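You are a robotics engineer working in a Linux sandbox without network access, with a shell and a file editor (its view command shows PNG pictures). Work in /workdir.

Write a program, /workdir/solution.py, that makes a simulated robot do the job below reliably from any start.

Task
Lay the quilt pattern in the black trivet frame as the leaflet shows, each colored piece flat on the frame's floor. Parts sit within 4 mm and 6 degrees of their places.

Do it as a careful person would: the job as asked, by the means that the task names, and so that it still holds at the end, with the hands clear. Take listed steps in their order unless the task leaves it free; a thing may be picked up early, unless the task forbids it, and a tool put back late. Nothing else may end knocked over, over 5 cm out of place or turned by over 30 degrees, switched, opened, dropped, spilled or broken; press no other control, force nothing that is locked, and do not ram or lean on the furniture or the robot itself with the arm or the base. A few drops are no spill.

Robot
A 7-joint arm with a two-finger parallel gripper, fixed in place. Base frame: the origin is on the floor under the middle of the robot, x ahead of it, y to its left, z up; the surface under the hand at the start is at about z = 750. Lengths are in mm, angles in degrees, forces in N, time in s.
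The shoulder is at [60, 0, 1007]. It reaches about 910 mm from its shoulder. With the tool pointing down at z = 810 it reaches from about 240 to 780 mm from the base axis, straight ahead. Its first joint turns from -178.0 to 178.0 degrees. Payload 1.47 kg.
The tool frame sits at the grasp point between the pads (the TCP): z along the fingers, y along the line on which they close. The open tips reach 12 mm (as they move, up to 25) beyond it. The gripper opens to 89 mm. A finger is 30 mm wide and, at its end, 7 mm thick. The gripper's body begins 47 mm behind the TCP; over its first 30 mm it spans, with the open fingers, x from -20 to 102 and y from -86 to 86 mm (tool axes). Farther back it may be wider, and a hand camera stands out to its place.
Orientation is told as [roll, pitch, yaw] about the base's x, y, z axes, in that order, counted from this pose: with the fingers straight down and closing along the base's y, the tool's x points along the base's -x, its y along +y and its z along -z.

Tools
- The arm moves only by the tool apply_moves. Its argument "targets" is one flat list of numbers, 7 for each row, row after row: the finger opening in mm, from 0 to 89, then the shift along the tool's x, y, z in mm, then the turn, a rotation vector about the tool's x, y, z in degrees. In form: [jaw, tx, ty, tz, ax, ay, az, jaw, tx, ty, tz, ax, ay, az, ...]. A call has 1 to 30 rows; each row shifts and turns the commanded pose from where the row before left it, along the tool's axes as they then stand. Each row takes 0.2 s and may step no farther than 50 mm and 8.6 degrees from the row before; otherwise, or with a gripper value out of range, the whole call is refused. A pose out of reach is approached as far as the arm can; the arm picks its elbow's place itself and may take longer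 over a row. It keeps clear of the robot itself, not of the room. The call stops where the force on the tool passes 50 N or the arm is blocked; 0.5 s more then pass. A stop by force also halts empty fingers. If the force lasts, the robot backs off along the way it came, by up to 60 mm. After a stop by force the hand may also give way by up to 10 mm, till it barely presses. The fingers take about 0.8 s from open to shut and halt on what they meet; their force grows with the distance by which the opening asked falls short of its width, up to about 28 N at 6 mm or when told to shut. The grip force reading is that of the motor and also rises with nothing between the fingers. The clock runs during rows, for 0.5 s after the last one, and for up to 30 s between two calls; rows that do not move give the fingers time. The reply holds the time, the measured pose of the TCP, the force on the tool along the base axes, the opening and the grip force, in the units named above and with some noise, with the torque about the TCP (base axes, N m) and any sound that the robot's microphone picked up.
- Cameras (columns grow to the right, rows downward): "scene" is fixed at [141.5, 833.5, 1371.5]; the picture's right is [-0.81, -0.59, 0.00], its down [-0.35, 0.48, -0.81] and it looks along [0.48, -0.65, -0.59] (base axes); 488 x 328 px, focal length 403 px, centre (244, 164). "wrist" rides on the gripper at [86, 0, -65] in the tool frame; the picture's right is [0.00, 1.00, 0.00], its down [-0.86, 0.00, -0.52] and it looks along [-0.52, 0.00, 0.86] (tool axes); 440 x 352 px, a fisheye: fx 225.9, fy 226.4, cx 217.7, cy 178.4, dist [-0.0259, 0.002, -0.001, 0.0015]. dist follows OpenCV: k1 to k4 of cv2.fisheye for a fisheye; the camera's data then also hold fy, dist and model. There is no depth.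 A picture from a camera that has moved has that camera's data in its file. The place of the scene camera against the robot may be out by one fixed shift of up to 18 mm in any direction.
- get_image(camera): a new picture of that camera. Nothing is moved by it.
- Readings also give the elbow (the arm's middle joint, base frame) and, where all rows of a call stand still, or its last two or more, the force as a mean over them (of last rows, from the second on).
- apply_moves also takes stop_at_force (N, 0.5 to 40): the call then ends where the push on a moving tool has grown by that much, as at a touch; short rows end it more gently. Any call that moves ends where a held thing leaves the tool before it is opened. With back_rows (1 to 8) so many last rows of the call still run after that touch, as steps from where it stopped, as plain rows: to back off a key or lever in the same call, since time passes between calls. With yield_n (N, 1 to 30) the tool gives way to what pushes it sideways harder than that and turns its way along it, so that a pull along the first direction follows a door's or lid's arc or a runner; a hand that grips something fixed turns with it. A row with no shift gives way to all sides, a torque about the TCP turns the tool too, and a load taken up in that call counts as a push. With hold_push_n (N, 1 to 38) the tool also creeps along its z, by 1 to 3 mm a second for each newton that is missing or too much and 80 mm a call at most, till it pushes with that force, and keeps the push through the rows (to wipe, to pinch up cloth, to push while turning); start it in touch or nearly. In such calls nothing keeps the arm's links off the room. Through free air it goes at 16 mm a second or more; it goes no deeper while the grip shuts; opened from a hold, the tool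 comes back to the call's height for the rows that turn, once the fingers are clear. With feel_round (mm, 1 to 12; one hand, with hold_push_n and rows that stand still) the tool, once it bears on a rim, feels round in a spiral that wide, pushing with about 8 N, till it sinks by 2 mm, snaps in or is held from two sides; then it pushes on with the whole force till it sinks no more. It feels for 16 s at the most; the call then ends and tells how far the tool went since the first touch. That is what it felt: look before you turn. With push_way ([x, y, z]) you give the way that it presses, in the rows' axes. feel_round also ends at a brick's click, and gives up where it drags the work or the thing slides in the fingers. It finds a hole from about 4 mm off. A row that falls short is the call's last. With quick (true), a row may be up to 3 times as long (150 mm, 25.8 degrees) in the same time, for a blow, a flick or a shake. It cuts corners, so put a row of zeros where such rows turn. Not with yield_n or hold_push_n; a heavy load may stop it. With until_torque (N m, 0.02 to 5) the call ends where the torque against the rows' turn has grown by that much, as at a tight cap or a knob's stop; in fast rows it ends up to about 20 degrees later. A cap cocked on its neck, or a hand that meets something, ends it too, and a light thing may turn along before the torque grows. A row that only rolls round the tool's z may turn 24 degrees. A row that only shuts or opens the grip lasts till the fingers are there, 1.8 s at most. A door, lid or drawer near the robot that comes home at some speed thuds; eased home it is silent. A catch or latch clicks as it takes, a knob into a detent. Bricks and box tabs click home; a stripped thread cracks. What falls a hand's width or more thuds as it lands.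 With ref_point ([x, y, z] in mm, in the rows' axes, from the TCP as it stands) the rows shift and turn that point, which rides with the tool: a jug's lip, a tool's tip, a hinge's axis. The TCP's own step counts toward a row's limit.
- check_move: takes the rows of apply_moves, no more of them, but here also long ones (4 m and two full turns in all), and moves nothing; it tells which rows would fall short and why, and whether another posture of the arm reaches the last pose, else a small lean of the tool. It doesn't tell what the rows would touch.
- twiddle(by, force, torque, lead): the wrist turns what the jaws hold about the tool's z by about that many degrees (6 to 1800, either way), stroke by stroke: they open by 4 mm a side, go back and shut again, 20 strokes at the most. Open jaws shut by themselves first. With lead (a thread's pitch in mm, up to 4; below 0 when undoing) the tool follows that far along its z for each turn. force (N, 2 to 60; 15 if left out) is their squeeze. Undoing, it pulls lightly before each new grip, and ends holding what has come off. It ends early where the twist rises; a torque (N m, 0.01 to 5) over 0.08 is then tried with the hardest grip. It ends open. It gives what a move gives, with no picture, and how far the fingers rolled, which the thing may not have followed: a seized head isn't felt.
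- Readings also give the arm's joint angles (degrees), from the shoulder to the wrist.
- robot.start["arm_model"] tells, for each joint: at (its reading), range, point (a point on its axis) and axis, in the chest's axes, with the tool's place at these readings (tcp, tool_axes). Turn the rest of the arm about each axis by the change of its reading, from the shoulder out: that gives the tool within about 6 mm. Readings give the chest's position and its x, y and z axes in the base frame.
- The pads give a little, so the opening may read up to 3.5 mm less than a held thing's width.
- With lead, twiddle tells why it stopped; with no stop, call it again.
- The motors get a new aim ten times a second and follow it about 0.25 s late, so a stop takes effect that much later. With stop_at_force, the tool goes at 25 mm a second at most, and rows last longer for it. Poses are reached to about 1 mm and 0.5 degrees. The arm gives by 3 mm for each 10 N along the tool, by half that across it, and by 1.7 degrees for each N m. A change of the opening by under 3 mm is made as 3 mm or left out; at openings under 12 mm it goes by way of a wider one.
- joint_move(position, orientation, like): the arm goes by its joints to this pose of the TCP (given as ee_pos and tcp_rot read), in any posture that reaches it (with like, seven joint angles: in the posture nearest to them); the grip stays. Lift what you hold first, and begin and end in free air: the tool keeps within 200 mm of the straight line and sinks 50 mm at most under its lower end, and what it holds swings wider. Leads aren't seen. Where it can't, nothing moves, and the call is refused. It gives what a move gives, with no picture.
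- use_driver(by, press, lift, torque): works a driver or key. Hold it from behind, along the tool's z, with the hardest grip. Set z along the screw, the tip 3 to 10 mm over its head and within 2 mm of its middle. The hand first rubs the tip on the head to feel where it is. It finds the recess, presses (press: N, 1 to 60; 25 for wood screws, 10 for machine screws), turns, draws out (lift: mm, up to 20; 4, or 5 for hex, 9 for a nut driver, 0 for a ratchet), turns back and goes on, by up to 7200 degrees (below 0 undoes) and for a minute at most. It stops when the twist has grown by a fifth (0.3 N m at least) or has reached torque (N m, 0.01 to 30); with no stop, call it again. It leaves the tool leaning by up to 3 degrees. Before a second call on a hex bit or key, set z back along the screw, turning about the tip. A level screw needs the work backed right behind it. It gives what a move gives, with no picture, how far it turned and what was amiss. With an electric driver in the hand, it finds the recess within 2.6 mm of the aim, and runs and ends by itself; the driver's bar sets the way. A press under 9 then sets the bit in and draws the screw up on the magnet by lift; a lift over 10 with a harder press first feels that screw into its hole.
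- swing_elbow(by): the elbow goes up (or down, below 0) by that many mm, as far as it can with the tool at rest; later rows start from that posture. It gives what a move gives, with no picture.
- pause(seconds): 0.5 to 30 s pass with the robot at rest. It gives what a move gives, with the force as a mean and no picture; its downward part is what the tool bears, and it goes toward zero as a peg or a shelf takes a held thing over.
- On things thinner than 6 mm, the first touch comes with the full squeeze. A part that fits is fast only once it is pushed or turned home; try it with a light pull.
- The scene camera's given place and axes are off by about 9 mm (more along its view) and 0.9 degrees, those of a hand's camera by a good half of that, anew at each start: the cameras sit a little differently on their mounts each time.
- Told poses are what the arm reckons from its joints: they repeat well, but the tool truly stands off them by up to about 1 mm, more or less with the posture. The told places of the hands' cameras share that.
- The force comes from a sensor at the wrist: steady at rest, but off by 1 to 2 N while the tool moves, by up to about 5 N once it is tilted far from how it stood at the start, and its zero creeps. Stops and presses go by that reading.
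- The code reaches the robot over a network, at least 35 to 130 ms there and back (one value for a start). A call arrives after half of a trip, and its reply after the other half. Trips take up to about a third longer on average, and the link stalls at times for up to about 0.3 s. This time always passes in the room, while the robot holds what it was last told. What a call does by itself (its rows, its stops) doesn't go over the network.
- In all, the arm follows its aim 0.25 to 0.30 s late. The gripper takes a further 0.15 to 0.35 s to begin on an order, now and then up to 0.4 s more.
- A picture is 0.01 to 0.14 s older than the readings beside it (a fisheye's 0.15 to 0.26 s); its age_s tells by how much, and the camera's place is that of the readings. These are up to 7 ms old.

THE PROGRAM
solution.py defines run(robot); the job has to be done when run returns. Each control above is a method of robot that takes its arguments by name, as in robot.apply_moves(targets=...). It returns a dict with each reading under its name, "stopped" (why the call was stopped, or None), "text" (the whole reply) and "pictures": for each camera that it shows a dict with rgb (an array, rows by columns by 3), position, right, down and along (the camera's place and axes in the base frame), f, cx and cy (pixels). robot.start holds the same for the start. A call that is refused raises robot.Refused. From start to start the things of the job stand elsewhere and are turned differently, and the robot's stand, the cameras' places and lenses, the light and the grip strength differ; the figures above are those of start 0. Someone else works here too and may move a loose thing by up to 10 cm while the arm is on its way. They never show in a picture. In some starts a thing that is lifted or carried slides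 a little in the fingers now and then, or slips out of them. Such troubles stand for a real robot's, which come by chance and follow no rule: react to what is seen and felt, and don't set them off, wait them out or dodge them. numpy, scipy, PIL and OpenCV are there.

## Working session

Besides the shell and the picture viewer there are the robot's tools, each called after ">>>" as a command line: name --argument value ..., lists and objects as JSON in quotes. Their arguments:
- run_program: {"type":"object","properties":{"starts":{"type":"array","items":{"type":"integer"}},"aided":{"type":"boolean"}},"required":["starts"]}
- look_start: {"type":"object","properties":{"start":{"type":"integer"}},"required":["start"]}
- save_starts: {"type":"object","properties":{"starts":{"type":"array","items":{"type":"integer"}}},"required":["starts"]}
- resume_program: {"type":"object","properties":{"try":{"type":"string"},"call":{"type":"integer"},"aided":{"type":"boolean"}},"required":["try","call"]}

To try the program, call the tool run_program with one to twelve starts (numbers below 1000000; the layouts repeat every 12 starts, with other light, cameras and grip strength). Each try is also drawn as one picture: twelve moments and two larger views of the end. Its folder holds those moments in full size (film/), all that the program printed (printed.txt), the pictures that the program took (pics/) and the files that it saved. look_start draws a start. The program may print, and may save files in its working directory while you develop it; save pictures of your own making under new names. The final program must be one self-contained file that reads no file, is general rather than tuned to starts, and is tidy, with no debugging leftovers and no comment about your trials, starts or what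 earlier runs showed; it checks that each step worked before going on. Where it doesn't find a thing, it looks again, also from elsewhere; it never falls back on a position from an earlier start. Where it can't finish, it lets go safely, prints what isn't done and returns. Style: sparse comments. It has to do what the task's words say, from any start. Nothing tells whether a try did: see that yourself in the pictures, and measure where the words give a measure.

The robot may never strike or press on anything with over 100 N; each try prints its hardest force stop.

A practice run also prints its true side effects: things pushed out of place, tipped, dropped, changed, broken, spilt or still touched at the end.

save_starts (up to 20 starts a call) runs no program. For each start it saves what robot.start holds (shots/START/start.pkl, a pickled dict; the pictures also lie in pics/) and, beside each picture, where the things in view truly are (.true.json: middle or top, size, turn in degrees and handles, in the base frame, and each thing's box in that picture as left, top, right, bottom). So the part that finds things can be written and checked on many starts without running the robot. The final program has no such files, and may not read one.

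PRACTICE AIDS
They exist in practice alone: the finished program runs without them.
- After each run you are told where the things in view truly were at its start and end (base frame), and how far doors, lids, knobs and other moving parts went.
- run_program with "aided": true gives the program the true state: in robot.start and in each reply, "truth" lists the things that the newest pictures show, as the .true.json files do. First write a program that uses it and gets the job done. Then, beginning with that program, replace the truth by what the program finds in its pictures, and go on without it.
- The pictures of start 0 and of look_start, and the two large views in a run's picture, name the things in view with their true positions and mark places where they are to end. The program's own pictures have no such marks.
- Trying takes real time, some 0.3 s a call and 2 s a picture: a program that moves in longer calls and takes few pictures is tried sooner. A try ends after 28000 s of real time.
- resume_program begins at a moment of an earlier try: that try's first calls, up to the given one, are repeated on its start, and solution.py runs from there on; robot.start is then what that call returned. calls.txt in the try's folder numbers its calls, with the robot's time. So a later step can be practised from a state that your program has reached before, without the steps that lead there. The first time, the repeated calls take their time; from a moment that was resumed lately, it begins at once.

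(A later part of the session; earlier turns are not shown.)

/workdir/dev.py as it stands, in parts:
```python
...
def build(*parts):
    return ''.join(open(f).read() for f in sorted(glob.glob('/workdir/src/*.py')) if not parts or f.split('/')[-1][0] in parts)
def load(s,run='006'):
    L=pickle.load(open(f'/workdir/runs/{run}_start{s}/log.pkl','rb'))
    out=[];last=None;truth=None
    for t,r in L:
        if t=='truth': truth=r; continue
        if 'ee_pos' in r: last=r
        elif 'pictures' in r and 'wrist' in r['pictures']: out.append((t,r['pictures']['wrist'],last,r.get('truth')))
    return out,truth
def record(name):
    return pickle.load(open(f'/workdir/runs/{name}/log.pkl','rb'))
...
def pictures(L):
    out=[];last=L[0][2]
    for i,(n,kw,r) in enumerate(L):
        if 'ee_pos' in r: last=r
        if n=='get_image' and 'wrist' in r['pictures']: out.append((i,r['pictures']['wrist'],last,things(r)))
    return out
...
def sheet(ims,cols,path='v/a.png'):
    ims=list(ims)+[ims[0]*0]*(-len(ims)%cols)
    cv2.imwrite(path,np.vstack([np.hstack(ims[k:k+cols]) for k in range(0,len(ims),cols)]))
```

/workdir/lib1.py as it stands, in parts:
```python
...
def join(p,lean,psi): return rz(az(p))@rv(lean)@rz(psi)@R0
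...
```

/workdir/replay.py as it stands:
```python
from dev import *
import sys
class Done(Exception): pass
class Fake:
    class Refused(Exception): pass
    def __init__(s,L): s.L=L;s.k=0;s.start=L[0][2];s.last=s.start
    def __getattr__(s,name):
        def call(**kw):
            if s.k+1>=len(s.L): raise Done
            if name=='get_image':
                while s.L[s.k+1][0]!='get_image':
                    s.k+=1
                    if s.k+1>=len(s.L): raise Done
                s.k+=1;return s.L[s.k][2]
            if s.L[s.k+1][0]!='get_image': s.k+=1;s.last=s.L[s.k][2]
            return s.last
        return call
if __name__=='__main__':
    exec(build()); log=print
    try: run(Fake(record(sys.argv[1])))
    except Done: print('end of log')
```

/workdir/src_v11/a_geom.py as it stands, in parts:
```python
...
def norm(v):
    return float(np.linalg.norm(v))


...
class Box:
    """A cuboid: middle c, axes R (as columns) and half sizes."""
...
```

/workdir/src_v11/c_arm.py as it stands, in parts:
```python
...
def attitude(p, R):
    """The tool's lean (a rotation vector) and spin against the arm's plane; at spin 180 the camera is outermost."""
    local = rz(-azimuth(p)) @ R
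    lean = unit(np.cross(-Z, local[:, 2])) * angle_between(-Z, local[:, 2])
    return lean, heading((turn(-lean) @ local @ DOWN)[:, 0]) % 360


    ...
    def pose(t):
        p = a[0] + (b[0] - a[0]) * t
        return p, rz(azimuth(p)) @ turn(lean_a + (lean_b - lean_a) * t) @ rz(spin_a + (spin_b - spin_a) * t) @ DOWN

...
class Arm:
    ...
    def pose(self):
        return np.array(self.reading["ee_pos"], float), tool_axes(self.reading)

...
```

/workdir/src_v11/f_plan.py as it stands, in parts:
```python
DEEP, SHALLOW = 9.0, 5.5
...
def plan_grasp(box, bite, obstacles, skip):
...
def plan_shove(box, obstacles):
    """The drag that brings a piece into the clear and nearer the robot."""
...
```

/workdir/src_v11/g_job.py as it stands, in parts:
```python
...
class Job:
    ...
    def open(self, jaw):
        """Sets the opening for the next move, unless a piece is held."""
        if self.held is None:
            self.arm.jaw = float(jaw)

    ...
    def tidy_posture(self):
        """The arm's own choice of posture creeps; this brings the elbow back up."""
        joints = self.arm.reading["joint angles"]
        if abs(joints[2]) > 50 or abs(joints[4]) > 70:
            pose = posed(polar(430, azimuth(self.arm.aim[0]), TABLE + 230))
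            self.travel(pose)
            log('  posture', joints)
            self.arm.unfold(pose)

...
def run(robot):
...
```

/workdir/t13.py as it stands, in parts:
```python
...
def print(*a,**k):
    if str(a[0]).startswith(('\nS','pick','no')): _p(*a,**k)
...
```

View /workdir/v/a.png

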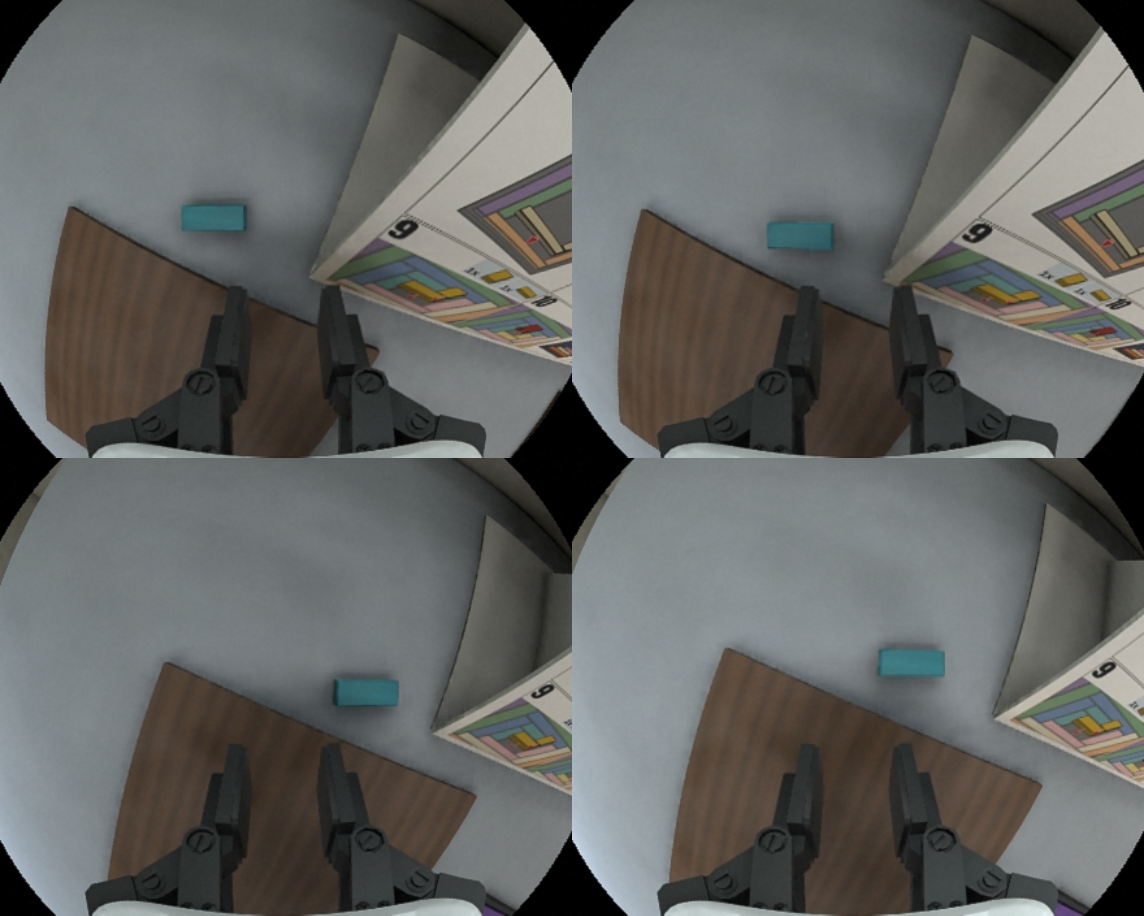

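```bash
cd /workdir && cat > t38.py <<'E'
from dev import *
import sys,time
exec(build())
for f in ('v/f134.pkl','v/f124.pkl'):
  S=pickle.load(open(f,'rb'))
  for name,roomy,misses,b,obs in S:
    if not name.startswith('teal 40'): continue
    box=Box(*b); obstacles=[Box(*o) for o in obs]
    t=time.time(); G=[]
    for skip in (0,1,5,10):
        g=plan_grasp(box,DEEP,obstacles,skip)
        if g is None: break
        G.append((attitude(*g.pose)[0][:2].round().tolist(),round(g.width),round(g.jaw),round(2*np.abs(box.R.T@g.pose[1][:,1])@box.half,1)))
    print(f[3:6],misses,box.c.round(),round(box.yaw),round(box.tilt),G,plan_shove(box,obstacles).round(),'%.1fs'%(time.time()-t))
  print([(o.c.round().tolist(),o.half.round().tolist(),round(o.yaw)) for o in obstacles if o.half.max()>90])
E
python3 t38.py; awk '/laid teal 56/{f=1} /laid teal 40/{f=0} f' runs/051_start124/debug.txt | cut -c1-170 | head -32; grep -n "^def find_leaflet" -A32 src/d_find.py
```

```text
134 0 [808. 332. 756.] 113 0 [] [ 7. 10.  0.] 0.4s
134 1 [813. 341. 756.] 113 0 [([-11.0, -38.0], 40, 59, np.float64(42.8)), ([-11.0, -38.0], 40, 52, np.float64(42.8)), ([-21.0, -34.0], 40, 57, np.float64(42.6))] [ -4. -11.   0.] 0.5s
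134 2 [813. 341. 756.] 113 0 [([-12.0, -38.0], 40, 59, np.float64(42.8)), ([-12.0, -38.0], 40, 52, np.float64(42.8)), ([-21.0, -34.0], 40, 57, np.float64(42.6))] [ -5. -11.   0.] 0.5s
134 3 [802. 329. 756.] 113 0 [] [11.  5.  0.] 0.4s
134 4 [812. 333. 756.] 113 0 [] [ 4. 11.  0.] 0.3s
134 5 [815. 344. 756.] 113 0 [([-11.0, -38.0], 40, 59, np.float64(42.8)), ([-11.0, -38.0], 40, 52, np.float64(42.8)), ([-21.0, -34.0], 40, 57, np.float64(42.6))] [ -4. -11.   0.] 0.5s
134 6 [810. 333. 756.] 113 0 [] [ 4. 11.  0.] 0.3s
134 7 [813. 344. 756.] 113 0 [([-12.0, -38.0], 40, 59, np.float64(42.8)), ([-12.0, -38.0], 40, 52, np.float64(42.8)), ([-21.0, -34.0], 40, 57, np.float64(42.6))] [ -1. -12.   0.] 0.5s
134 8 [812. 332. 759.] 113 3 [] [ 4. 11.  0.] 0.4s
134 9 [815. 343. 756.] 113 0 [([-11.0, -38.0], 40, 59, np.float64(42.8)), ([-11.0, -38.0], 40, 52, np.float64(42.8)), ([-21.0, -34.0], 40, 57, np.float64(42.6))] [ -5. -11.   0.] 0.5s
134 10 [815. 343. 756.] 113 0 [([-11.0, -38.0], 40, 59, np.float64(42.8)), ([-11.0, -38.0], 40, 52, np.float64(42.8)), ([-21.0, -34.0], 40, 57, np.float64(42.6))] [ -5. -11.   0.] 0.5s
134 11 [815. 343. 756.] 113 0 [([-11.0, -38.0], 40, 59, np.float64(42.8)), ([-11.0, -38.0], 40, 52, np.float64(42.8)), ([-21.0, -34.0], 40, 57, np.float64(42.6))] [ -4. -11.   0.] 0.5s
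134 12 [810. 332. 756.] 114 0 [] [ 4. 11.  0.] 0.4s
134 13 [814. 343. 756.] 114 0 [([-11.0, -38.0], 40, 59, np.float64(42.8)), ([-11.0, -38.0], 40, 52, np.float64(42.8)), ([-21.0, -34.0], 40, 57, np.float64(42.6))] [ -4. -11.   0.] 0.5s
[([658.0, -214.0, 754.0], [127.0, 126.0, 4.0], 88), ([654.0, 331.0, 754.0], [126.0, 125.0, 4.0], 90), ([915.0, 69.0, 895.0], [229.0, 182.0, 22.0], -88)]
124 0 [655. 528. 761.] 123 12 [([-15.0, -23.0], 40, 54, np.float64(40.0)), ([-15.0, -23.0], 40, 47, np.float64(40.0)), ([-16.0, -35.0], 40, 47, np.float64(40.0)), ([-5.0, -24.0], 40, 54, np.float64(41.6))] [-40.  20.   0.] 0.4s
124 1 [698. 571. 756.] 131 0 [([-1.0, -40.0], 40, 54, np.float64(40.0)), ([-1.0, -40.0], 40, 47, np.float64(40.0)), ([10.0, -39.0], 40, 52, np.float64(42.8))] [-44.  -8.   0.] 0.4s
124 2 [697. 571. 756.] 131 0 [([-0.0, -40.0], 40, 54, np.float64(40.0)), ([-0.0, -40.0], 40, 47, np.float64(40.0)), ([-11.0, -39.0], 40, 52, np.float64(42.8)), ([10.0, -39.0], 40, 59, np.float64(42.8))] [-44.  -9.   0.] 0.4s
124 3 [697. 571. 756.] 132 0 [([-0.0, -40.0], 40, 54, np.float64(40.0)), ([-0.0, -40.0], 40, 47, np.float64(40.0)), ([-11.0, -39.0], 40, 52, np.float64(42.8)), ([10.0, -39.0], 40, 59, np.float64(42.8))] [-44.  -9.   0.] 0.4s
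124 4 [688. 576. 756.] 132 0 [([-1.0, -40.0], 40, 54, np.float64(40.0)), ([-1.0, -40.0], 40, 47, np.float64(40.0)), ([-11.0, -38.0], 40, 52, np.float64(42.8)), ([10.0, -39.0], 40, 59, np.float64(42.8))] [-44.  -9.   0.] 0.4s
124 5 [688. 576. 756.] 132 0 [([-1.0, -40.0], 40, 54, np.float64(40.0)), ([-1.0, -40.0], 40, 47, np.float64(40.0)), ([-11.0, -38.0], 40, 52, np.float64(42.8)), ([10.0, -39.0], 40, 59, np.float64(42.8))] [-40. -20.   0.] 0.4s
124 6 [688. 577. 756.] 132 0 [([-0.0, -40.0], 40, 54, np.float64(40.0)), ([-0.0, -40.0], 40, 47, np.float64(40.0)), ([-11.0, -38.0], 40, 52, np.float64(42.8)), ([10.0, -39.0], 40, 59, np.float64(42.8))] [-40. -20.   0.] 0.4s
124 0 [341. 313. 756.] 93 0 [([-0.0, 0.0], 16, 30, np.float64(16.0)), ([-0.0, 0.0], 16, 23, np.float64(16.0)), ([-0.0, 0.0], 16, 23, np.float64(16.0)), ([-0.0, 0.0], 16, 30, np.float64(16.0))] [-30. -33.   0.] 0.4s
[([574.0, 378.0, 754.0], [126.0, 125.0, 4.0], 98), ([608.0, -169.0, 754.0], [126.0, 126.0, 4.0], 98), ([876.0, 114.0, 894.0], [222.0, 182.0, 22.0], -90)]
  frame 0.70 [-0.1 -0.4] 0.01  laid teal 56 mm piece True score 1.44 along -0.0 across -0.3 twist -0.3 open -0.1 top -0.3 t 854.6
   see teal 40 mm piece 1.91 (array([655.4, 527.9, 760.7]), 123, 12) [1.91, 1.88]
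pick teal 40 mm piece true False False lean [-15. -23.   0.] 174 jaw 54 fill 0.00 0.00
   see teal 40 mm piece 1.90 (array([697.6, 570.6, 756.4]), 131, 0) [1.9, -0.79]
   see teal 40 mm piece 1.87 (array([698. , 570.5, 756.4]), 131, 0) [1.85, 1.87]
pick teal 40 mm piece true False False lean [ 10. -39.   0.] 194 jaw 52 fill 1.00 0.00
  width 42.2 MISSED 16.5 err [-0.5  0.5 -0.1] [0.0, 0.1, -0.5] held [-9.9  0.  22.4]
   see teal 40 mm piece 1.91 (array([697.4, 570.7, 756.3]), 131, 0) [1.91, 1.91]
pick teal 40 mm piece true False False lean [ 10. -39.   0.] 195 jaw 59 fill 1.00 0.00
  width 42.2 MISSED 16.8 err [-0.2  0.6 -0.9] [0.1, -0.2, -0.7] held [-11.1   0.   23.1]
   see teal 40 mm piece 1.89 (array([697. , 571.1, 756.3]), 132, 0) [1.89, 1.89]
SHOVE teal 40 mm piece
  press [ 0.2 -0.5 -0.1] [-1.  -0.8  2.7] way [-44.1  -9.1   0. ] -> [ 0.4  0.2 -1.9] [ 0.  -0.2 -0.6]
   see teal 40 mm piece 1.87 (array([688.2, 575.6, 756.3]), 132, 0) [1.87, 1.86]
pick teal 40 mm piece true False False lean [-11. -38.   0.] 164 jaw 52 fill 1.00 0.00
  width 42.2 MISSED 16.7 err [-0.3  0.8 -0.1] [-0.4, 0.0, -0.5] held [-10.3  -0.   22.1]
   see teal 40 mm piece 1.88 (array([687.8, 576.4, 756.4]), 132, 0) [1.88, 1.86]
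pick teal 40 mm piece true False False lean [ 10. -39.   0.] 194 jaw 59 fill 1.00 0.00
  width 42.2 MISSED 14.8 err [0.  0.3 0.3] [-0.4, -0.2, -0.5] held [-11.8   0.   24. ]
   see teal 40 mm piece 1.93 (array([687.8, 576.6, 756.3]), 132, 0) [1.93, 1.93]
pick teal 40 mm piece true False False lean [ -0. -40.   0.] 179 jaw 54 fill 1.00 0.00
  width 39.6 True 17.5 err [ 0.2  0.2 -0.5] [-0.5, -0.3, -0.5] held [-10.2  -0.   21.7]
  set down False [335. 312. 780.] [-0.6  0.6 -0. ] [-0.7, -0.2, -0.2] [79.6, 9.5, -22.1, 147.3, -92.7, 28.5, 142.2]
  posture [81.3, -4.8, -19.1, 152.7, -79.1, 35.7, 128.0]
   see teal 40 mm piece 1.80 (array([340.8, 312.8, 756.3]), 93, 0) [1.8, 1.8, -0.07]
pick teal 40 mm piece true True True lean [-0.  0.  0.] 225 jaw 30 fill 1.00 0.00
  width 15.5 True 17.6 err [-0.4  0.1  0.4] [-0.4, -0.2, -0.6] held [-0.2  0.  22.9]
  held 0.89 0.80 [-0.5 -0.1 -0.3 -0.   0.8 -0. ]
  frame 0.77 [ 0.4 -0.1] 0.11  held 0.88 0.80 [ 0.1 -0.   0.4 -0.   0.8 -0. ]
  frame 0.73 [-0.1  0.1] -0.15  slid 1.5 2.3 [ 1.1 -0.8  0.3] [-1.1 -0.3 -0.1]
  push 17.9 of 17.2 [ 0.5 -0.1  0.1] [-0.1, -0.1, -0.6] None
  press [ 0.5 -0.9 -0.2] [-1.1 -0.4  4. ] way [-0.5  4.  -0. ] -> [ 0.5 -2.9 -0. ] [-0.2 -2.5  3.9]
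138:def find_leaflet(shots):
139-    """The standing leaflet as a slab, from features that neighbouring pictures see well above the table."""
140-    sift, features, points = cv2.SIFT_create(), [], []
141-    for shot in shots:
142-        keys, words = sift.detectAndCompute(shot.grey.astype(np.uint8), shot.camera.lit.astype(np.uint8))
143-        uv = np.array([k.pt for k in keys]).reshape(-1, 2)
144-        features.append((shot.eye, unit(sample(shot.camera.rays.astype(np.float32), uv)) @ shot.axes.T, words))
145-    for (eye_a, rays_a, words_a), (eye_b, rays_b, words_b) in zip(features, features[1:]):
146-        if min(len(rays_a), len(rays_b)) < 2:
147-            continue
148-        for best, second in cv2.BFMatcher().knnMatch(words_a, words_b, k=2):
149-            rays = np.stack([rays_a[best.queryIdx], -rays_b[best.trainIdx]], 1)
150-            depths = np.linalg.lstsq(rays, eye_b - eye_a, rcond=None)[0]
151-            if best.distance < 0.85 * second.distance and depths.min() > 80 and norm(rays @ depths + eye_a - eye_b) < 3:
152-                points.append(eye_a + rays[:, 0] * depths[0])
153-    points = np.array([p for p in points if 30 < p[2] - TABLE < 400 and radius(p) < 1100]).reshape(-1, 3)
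154-    if len(points) < 12:
155-        return []
156-    best, random = np.zeros(len(points), bool), np.random.default_rng(0)
157-    for a, b, c in points[random.integers(len(points), size=(1500, 3))]:
158-        n = unit(np.cross(b - a, c - a))
159-        close = np.abs((points - a) @ n) < 5
160-        if 0.1 < abs(n[2]) < 0.8 and close.sum() > best.sum():
161-            best = close
162-    if best.sum() < 12:
163-        return []
164-    middle = points[best].mean(0)
165-    n = np.linalg.svd(points[best] - middle, full_matrices=False)[2][2]
166-    n = n * np.sign(n[2])
167-    across = unit(np.cross(Z, n))
168-    R = np.stack([across, np.cross(n, across), n], 1)
169-    sideways = (points[best] - middle) @ across
170-    foot = (TABLE - middle[2]) / R[2, 1]
```

```bash
cd /workdir && grep -h MISSED runs/0[2-5]*/debug.txt | awk '{print $2}' | sort -n | tr '\n' ' '; echo; cat > t39.py <<'E'
from replay import *
exec(build())
def log(*a,end='\n'): pass
def lay_all(self):
    pack=lambda b:b and (b.c,b.R,b.half)
    pickle.dump(([pack(b) for b in self.boards],[pack(b) for b in self.leaflet],(self.frame.c,self.frame.yaw),[pack(p.box) for p in self.pieces]),open('v/s%s.pkl'%sys.argv[1],'wb'))
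    raise Done
Job.lay_all=lay_all
try: run(Fake(record('051_start'+sys.argv[1])))
except Done: pass
E
seq 124 135 | OMP_NUM_THREADS=1 timeout 570 xargs -P 2 -I{} python3 t39.py {}; ls v/s1*.pkl | wc -l; sed -n 170,176p src/d_find.py; head -7 runs/051_start126/debug.txt; python3 - <<'E'
from dev import *
L=record('051_start126'); P=pictures(L)
print(len(P),[ (k,p[2]['ee_pos']) for k,p in enumerate(P[:75]) if k in (10,11,20,21,22,30,31,32)])
sheet([p[1]['rgb'][...,::-1] for p in P[20:32]],4)
E
```

```text
10.5 12.9 12.9 13.3 13.3 13.3 13.3 13.3 13.3 14.1 15.6 15.6 15.6 15.6 20.7 42.0 42.0 42.0 42.2 42.2 42.2 42.2 42.4 
12
    foot = (TABLE - middle[2]) / R[2, 1]
    return [span((sideways.min() - 30, sideways.max() + 30), (foot - 5, foot + 360), (-40, 3)).carried(middle, R)]
calibrated 0.10677083333333333 [-2.68 -0.11  1.5  -0.36 -0.15  0.63] [512.8 114.4 750. ] -106.0
calibrated 0.38782051282051283 [-2.81 -0.18  1.12 -0.3  -0.02  0.34] [424.2 139.5 750. ] -105.4
calibrated 0.3048780487804878 [-2.91  0.22  1.27 -0.29 -0.05  0.25] [424.3 139.5 750. ] -105.4
calibrated 0.2804878048780488 [-2.7  -0.32  1.16 -0.34  0.06  0.29] [424.2 139.5 750. ] -105.3
calibrated 0.20064724919093851 [-2.71 -0.11  1.27 -0.32  0.01  0.31] [424.2 139.8 750. ] -105.4
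calibrated 0.6079136690647482 [-2.63  0.65  1.21 -0.33 -0.27  0.8 ] [423.8 139.9 750. ] -105.8
   see purple 152 mm piece 1.62 (array([501.5, 412. , 761.9]), 90, 3) [1.62, 0.92]
239 [(10, [496.1, 108.9, 901.1]), (11, [470.6, 166.0, 846.1]), (20, [515.9, 110.8, 871.1]), (21, [492.2, 115.3, 901.1]), (22, [385.2, 193.6, 845.5]), (30, [430.8, 108.4, 835.5]), (31, [430.6, 138.4, 870.1]), (32, [542.3, -313.1, 953.7])]
```

View /workdir/v/a.png

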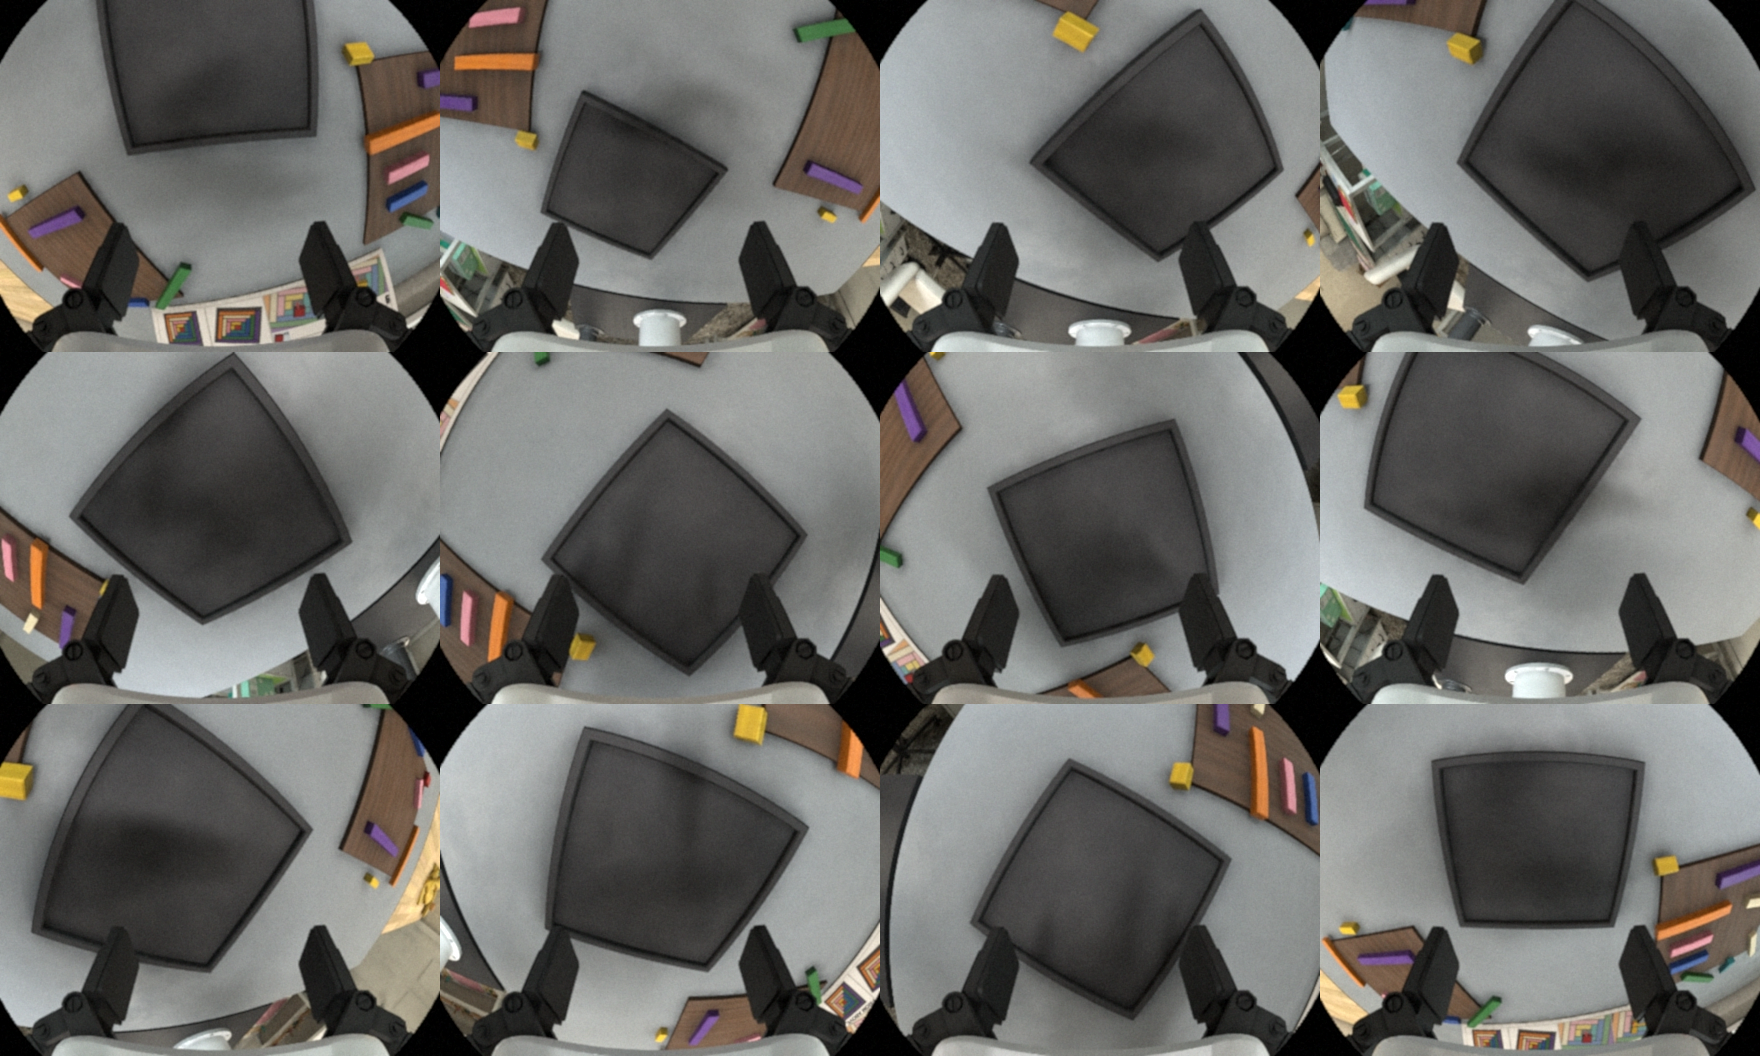

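```bash
cd /workdir && cat > t40.py <<'E'
from replay import *
exec(build())
def log(*a,end='\n'): print(*a)
plain=fit_frame
def ff(frame,shots,laid=(),others=(),calibrate=False,**kw):
    f,s=plain(frame,shots,laid,others,calibrate,**kw)
    if calibrate:
        print(' '.join('%.2f'%plain(f,[x],reaches=(1.5,))[1] for x in shots))
        print(' '.join('%.1f'%norm(plain(f,[x])[0].c-f.c) for x in shots))
        print(' '.join('%.2f'%plain(f,[x])[1] for x in shots))
    return f,s
fit_frame=ff
def stop(*a): raise Done
Job.take_stock=stop
L=record(sys.argv[1])
try: run(Fake(L))
except Done: pass
if len(sys.argv)>2:
  for i,p,r,t in pictures(L)[21:32]: print(i,L[i-1][2]['clock']-L[i-2][2].get('clock',0), len(L[i-1][1].get('targets',[]))//7,r['ee_pos'],r['tcp_rot'],r['joint angles'],p.get('age_s'),(r['stopped'] or '')[:30], r['text'][:100].replace('\n',' ') if 'short' in r['text'] else '')
E
timeout 570 python3 t40.py 051_start126 1
```

```text
0.69 0.79 0.31 0.29 0.32 0.17 0.28 0.00 0.24 0.21 0.37
6.1 6.8 6.6 4.8 0.2 0.6 3.9 11.9 0.3 2.0 7.4
1.00 0.98 0.37 0.27 0.34 0.17 0.28 0.33 0.25 0.24 0.36
calibrated 0.10677083333333333 [-2.68 -0.11  1.5  -0.36 -0.15  0.63] [512.8 114.4 750. ] -106.0
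0.93 0.99 0.70 0.91 0.86 0.99 0.91 0.88 0.97 0.94 1.00
0.7 0.0 1.5 0.2 1.6 0.7 0.3 1.5 0.3 1.3 0.2
0.93 0.99 0.81 0.91 0.96 0.99 0.90 0.97 0.97 0.99 1.00
calibrated 0.38782051282051283 [-2.81 -0.18  1.12 -0.3  -0.02  0.34] [424.2 139.5 750. ] -105.4
1.00 0.99 0.97 0.90 0.93 1.00 0.92 0.66 0.95 0.95 0.99
0.2 0.1 0.8 0.3 1.4 0.4 0.6 1.8 0.3 1.3 0.2
1.00 0.99 0.97 0.90 0.94 1.00 0.92 0.98 0.95 1.00 0.99
calibrated 0.3048780487804878 [-2.91  0.22  1.27 -0.29 -0.05  0.25] [424.3 139.5 750. ] -105.4
1.00 0.98 0.72 0.93 0.86 1.00 0.90 0.79 0.96 0.98 1.00
0.4 0.1 1.3 0.1 1.7 0.6 0.5 1.6 0.3 1.0 0.5
1.00 0.98 0.85 0.94 0.95 1.00 0.90 0.94 0.96 1.00 1.00
calibrated 0.2804878048780488 [-2.7  -0.32  1.16 -0.34  0.06  0.29] [424.2 139.5 750. ] -105.3
1.00 0.99 0.95 0.93 0.79 0.99 0.94 0.79 0.94 0.99 1.00
0.3 0.0 0.9 0.4 2.0 1.4 0.4 1.7 0.2 1.0 0.2
1.00 0.99 0.93 0.93 0.95 1.00 0.94 0.97 0.94 1.00 1.00
calibrated 0.20064724919093851 [-2.71 -0.11  1.27 -0.32  0.01  0.31] [424.2 139.8 750. ] -105.4
1.00 0.99 0.98 0.91 0.95 0.99 0.92 0.94 0.94 0.99 1.00
0.7 0.6 0.9 0.7 0.6 0.2 0.6 1.3 0.7 0.7 0.5
1.00 0.99 0.89 0.90 0.95 0.99 0.92 0.98 0.94 0.99 1.00
calibrated 0.6079136690647482 [-2.63  0.65  1.21 -0.33 -0.27  0.8 ] [423.8 139.9 750. ] -105.8
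45 68.0 23 [492.2, 115.3, 901.1] [-0.2, 0.3, -165.2] [0.5, 0.2, 14.3, 128.2, 0.1, 51.3, 0.0] 0.212  
47 70.1 6 [385.2, 193.6, 845.5] [-0.1, 0.1, -149.4] [9.0, -6.4, 21.8, 145.7, 3.9, 40.2, -2.9] 0.211  
49 72.3 7 [410.6, 139.3, 830.9] [-25.1, 0.2, -158.5] [2.2, 0.2, 8.1, 142.7, 34.3, 47.6, -37.0] 0.203  
51 76.5 17 [420.2, 138.5, 835.4] [-0.1, -0.3, 126.0] [4.2, -3.3, 16.8, 144.7, 1.9, 38.5, 73.4] 0.204  
53 79.0 9 [430.7, 169.0, 835.9] [-0.1, 31.7, 114.7] [13.3, 7.5, 25.5, 134.4, -42.4, 55.8, 133.8] 0.22  
55 82.8 15 [439.6, 138.7, 850.2] [0.0, 20.0, 55.2] [7.3, 10.6, 18.5, 123.5, -14.3, 64.9, 159.0] 0.188  
57 88.5 25 [385.2, 83.7, 844.8] [0.1, 0.1, -165.5] [6.9, -14.2, 7.9, 154.0, 2.8, 39.9, -2.1] 0.189  
59 90.7 7 [410.9, 138.6, 830.8] [24.8, 0.0, -158.6] [7.6, 0.2, 25.1, 142.6, -33.9, 47.8, 36.8] 0.204  
61 94.9 17 [419.9, 138.8, 835.1] [0.3, 0.1, -84.0] [6.5, -3.5, 14.7, 145.1, 1.4, 37.9, -76.0] 0.206  
63 97.4 9 [430.8, 108.4, 835.5] [0.3, 32.1, -73.5] [-1.4, 3.6, 3.0, 138.8, 39.5, 53.7, -133.3] 0.198  
65 101.4 16 [430.6, 138.4, 870.1] [0.1, -0.1, -14.6] [7.2, -6.1, 13.2, 140.9, 2.0, 45.0, -146.4] 0.219  
```

```bash
cd /workdir && grep -B4 -A7 "frame 0.00" runs/051_start130/debug.txt | cut -c1-200 | head -30; echo; grep -B4 -A3 "CAUGHT lowering" runs/051_start130/debug.txt | cut -c1-170; echo; awk '/laid yellow 24/{f=1} /check/{f=0} f' runs/051_start135/debug.txt | cut -c1-200 | head -16; grep -h -o "top [-0-9.]*" runs/051_start134/debug.txt | tr '\n' ' '
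```

```text
pick purple 152 mm piece true True True lean [ 0.  0. -0.] 236 jaw 30 fill 1.00 0.00
  width 15.6 True 17.9 err [ 0.4  0.5 -0.4] [0.2, -0.3, 0.3] held [-0.3 -0.  22.3]
  held 0.80 1.00 [ 0.7  0.2  0.  -0.   0.2 -0. ]
  frame 0.90 [0.3 0.3] 0.07  held 0.85 1.00 [ 0.   0.   0.2  0.1 -0.1 -0.1]
  frame 0.00 [0.2 0.3] -0.06  frame 1.00 [-0.2 -0.2] -0.03  held 0.82 1.00 [ 0.  -0.   0.1  0.  -0.   0. ]
  frame 0.00 [ 0.3 -0.2] -0.11  frame 1.00 [0.2 0. ] -0.01  held 0.80 1.00 [ 0.  0.  0.  0. -0.  0.]
  frame 0.97 [-0.2 -0. ] 0.02  slid 2.3 2.7 [ 0.3 -0.7  0.2] [1.  3.3 2.2]
  push 18.4 of 17.4 [0.1 0.1 0.4] [-2.1, 1.3, 1.5] None
  press [ 0.1  0.3 -0.2] [-1.3 -0.5  4.6] way [ 3.8 -1.2  0. ] -> [-1.2  0.9 -0. ] [-2.5  1.9  4.9]
  frame 0.90 [ 0.1 -0.1] -0.04  laid purple 152 mm piece True score 1.67 along -0.0 across 0.2 twist 0.1 open 0.3 top -0.0 t 155.1
   see purple 136 mm piece 1.61 (array([ 522.6, -147.2,  763.6]), 93, 0) [1.15, 1.61]
pick purple 136 mm piece true True True lean [ 0.  0. -0.] 110 jaw 30 fill 1.00 0.00
  width 15.6 True 17.4 err [-0.1  0.3  0.2] [0.3, -0.1, 0.4] held [ 0.3 -0.  26.3]

  width 15.6 True 17.5 err [ 0.6 -0.6  0.4] [0.1, 0.3, -0.1] held [-0.7  0.  23. ]
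  held 0.79 1.00 [-1.   0.4 -0.2 -0.1  1.2  0.1]
  frame 0.87 [ 0.8 -0. ] -0.09  held 0.84 1.00 [-0.1  0.  -0.1 -0.   0.1 -0. ]
  frame 0.78 [-0.7  0.1] 0.1  slid 0.6 2.9 [ 1.2 -0.2  7.1] [0.  0.  0.1]
  CAUGHT lowering
  set down False [379. 122. 780.] [ 0.1 -0.3  1.1] [-0.3, 0.3, 0.0] [20.6, -1.9, 0.2, 156.3, 0.2, 24.5, -0.3]
   see blue 72 mm piece 1.86 (array([380.6, 119.9, 756.4]), 23, 0) [1.86, 1.86]
pick blue 72 mm piece true True True lean [-0. -0.  0.] 183 jaw 30 fill 1.00 0.00

  frame 0.74 [-0.7 -0.1] 0.03  laid yellow 24 mm piece True score 1.64 along -0.0 across -0.6 twist 1.3 open -0.3 top 0.0 t 1185.2
   see red 24 mm piece 1.81 (array([ 571.9, -155.1,  764.4]), 86, 0) [1.81, 1.8]
pick red 24 mm piece true True True lean [ 0. -0.  0.] 103 jaw 38 fill 1.00 0.00
  width 23.8 True 17.9 err [ 0.1 -0.1  0.2] [0.6, 0.5, -0.1] held [ 0.   0.  26.2]
  held 0.81 0.41 [-0.3 -0.  -0.5 -0.   0.4 -0. ]
  frame 0.81 [0.6 0.1] -0.03  held 0.95 0.59 [-0.3 -0.  -0.3 -0.   0.7 -0. ]
  frame 0.82 [-0.1  0. ] -0.01  lowered [ 1.  -0.3  0.4] [0.3 0.7 1.9] 
  LOST at [554. 105. 794.] 1211.0
  LOST at [553. 105. 824.] 1212.6
   see red 24 mm piece 1.70 (array([553. , 104.2, 762.4]), 178, 0) [1.69, 1.4]
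  frame 0.77 [-0.6  0.2] 0.07   see red 24 mm piece 1.80 (array([553. , 104.1, 762.3]), 177, 0) [1.8, 1.8, 1.41]
  press [ 0.1 -0.1 -0.2] [-0.5  0.3  4.4] way [ 0. -0.  0.] -> [ 0.1 -0.1 -0.2] [-0.5  0.3  4.4]
  frame 0.81 [ 0.5 -0.4] 0.07  laid red 24 mm piece True score 1.39 along -0.0 across 0.0 twist -0.9 open 0.2 top -0.2 t 1236.7
  press [ 0.   0.2 -0.1] [-0.5  0.9  4.9] way [0. 0. 0.] -> [ 0.   0.2 -0.1] [-0.5  0.9  4.9]
  press [ 1.  -0.1 -0.1] [-0.6  0.4  4.6] way [0. 0. 0.] -> [ 1.  -0.1 -0.1] [-0.6  0.4  4.6]
  press [ 0.3  0.  -0.3] [-0.7  0.3  4.8] way [0. 0. 0.] -> [ 0.3  0.  -0.3] [-0.7  0.3  4.8]
top 0.9 top 0.9 top 0.7 top 1.0 top 0.7 top 0.9 top 0.8 top 0.9 top 1.0 top 0.9 top 0.8 top 0.8 top 1.1 
```

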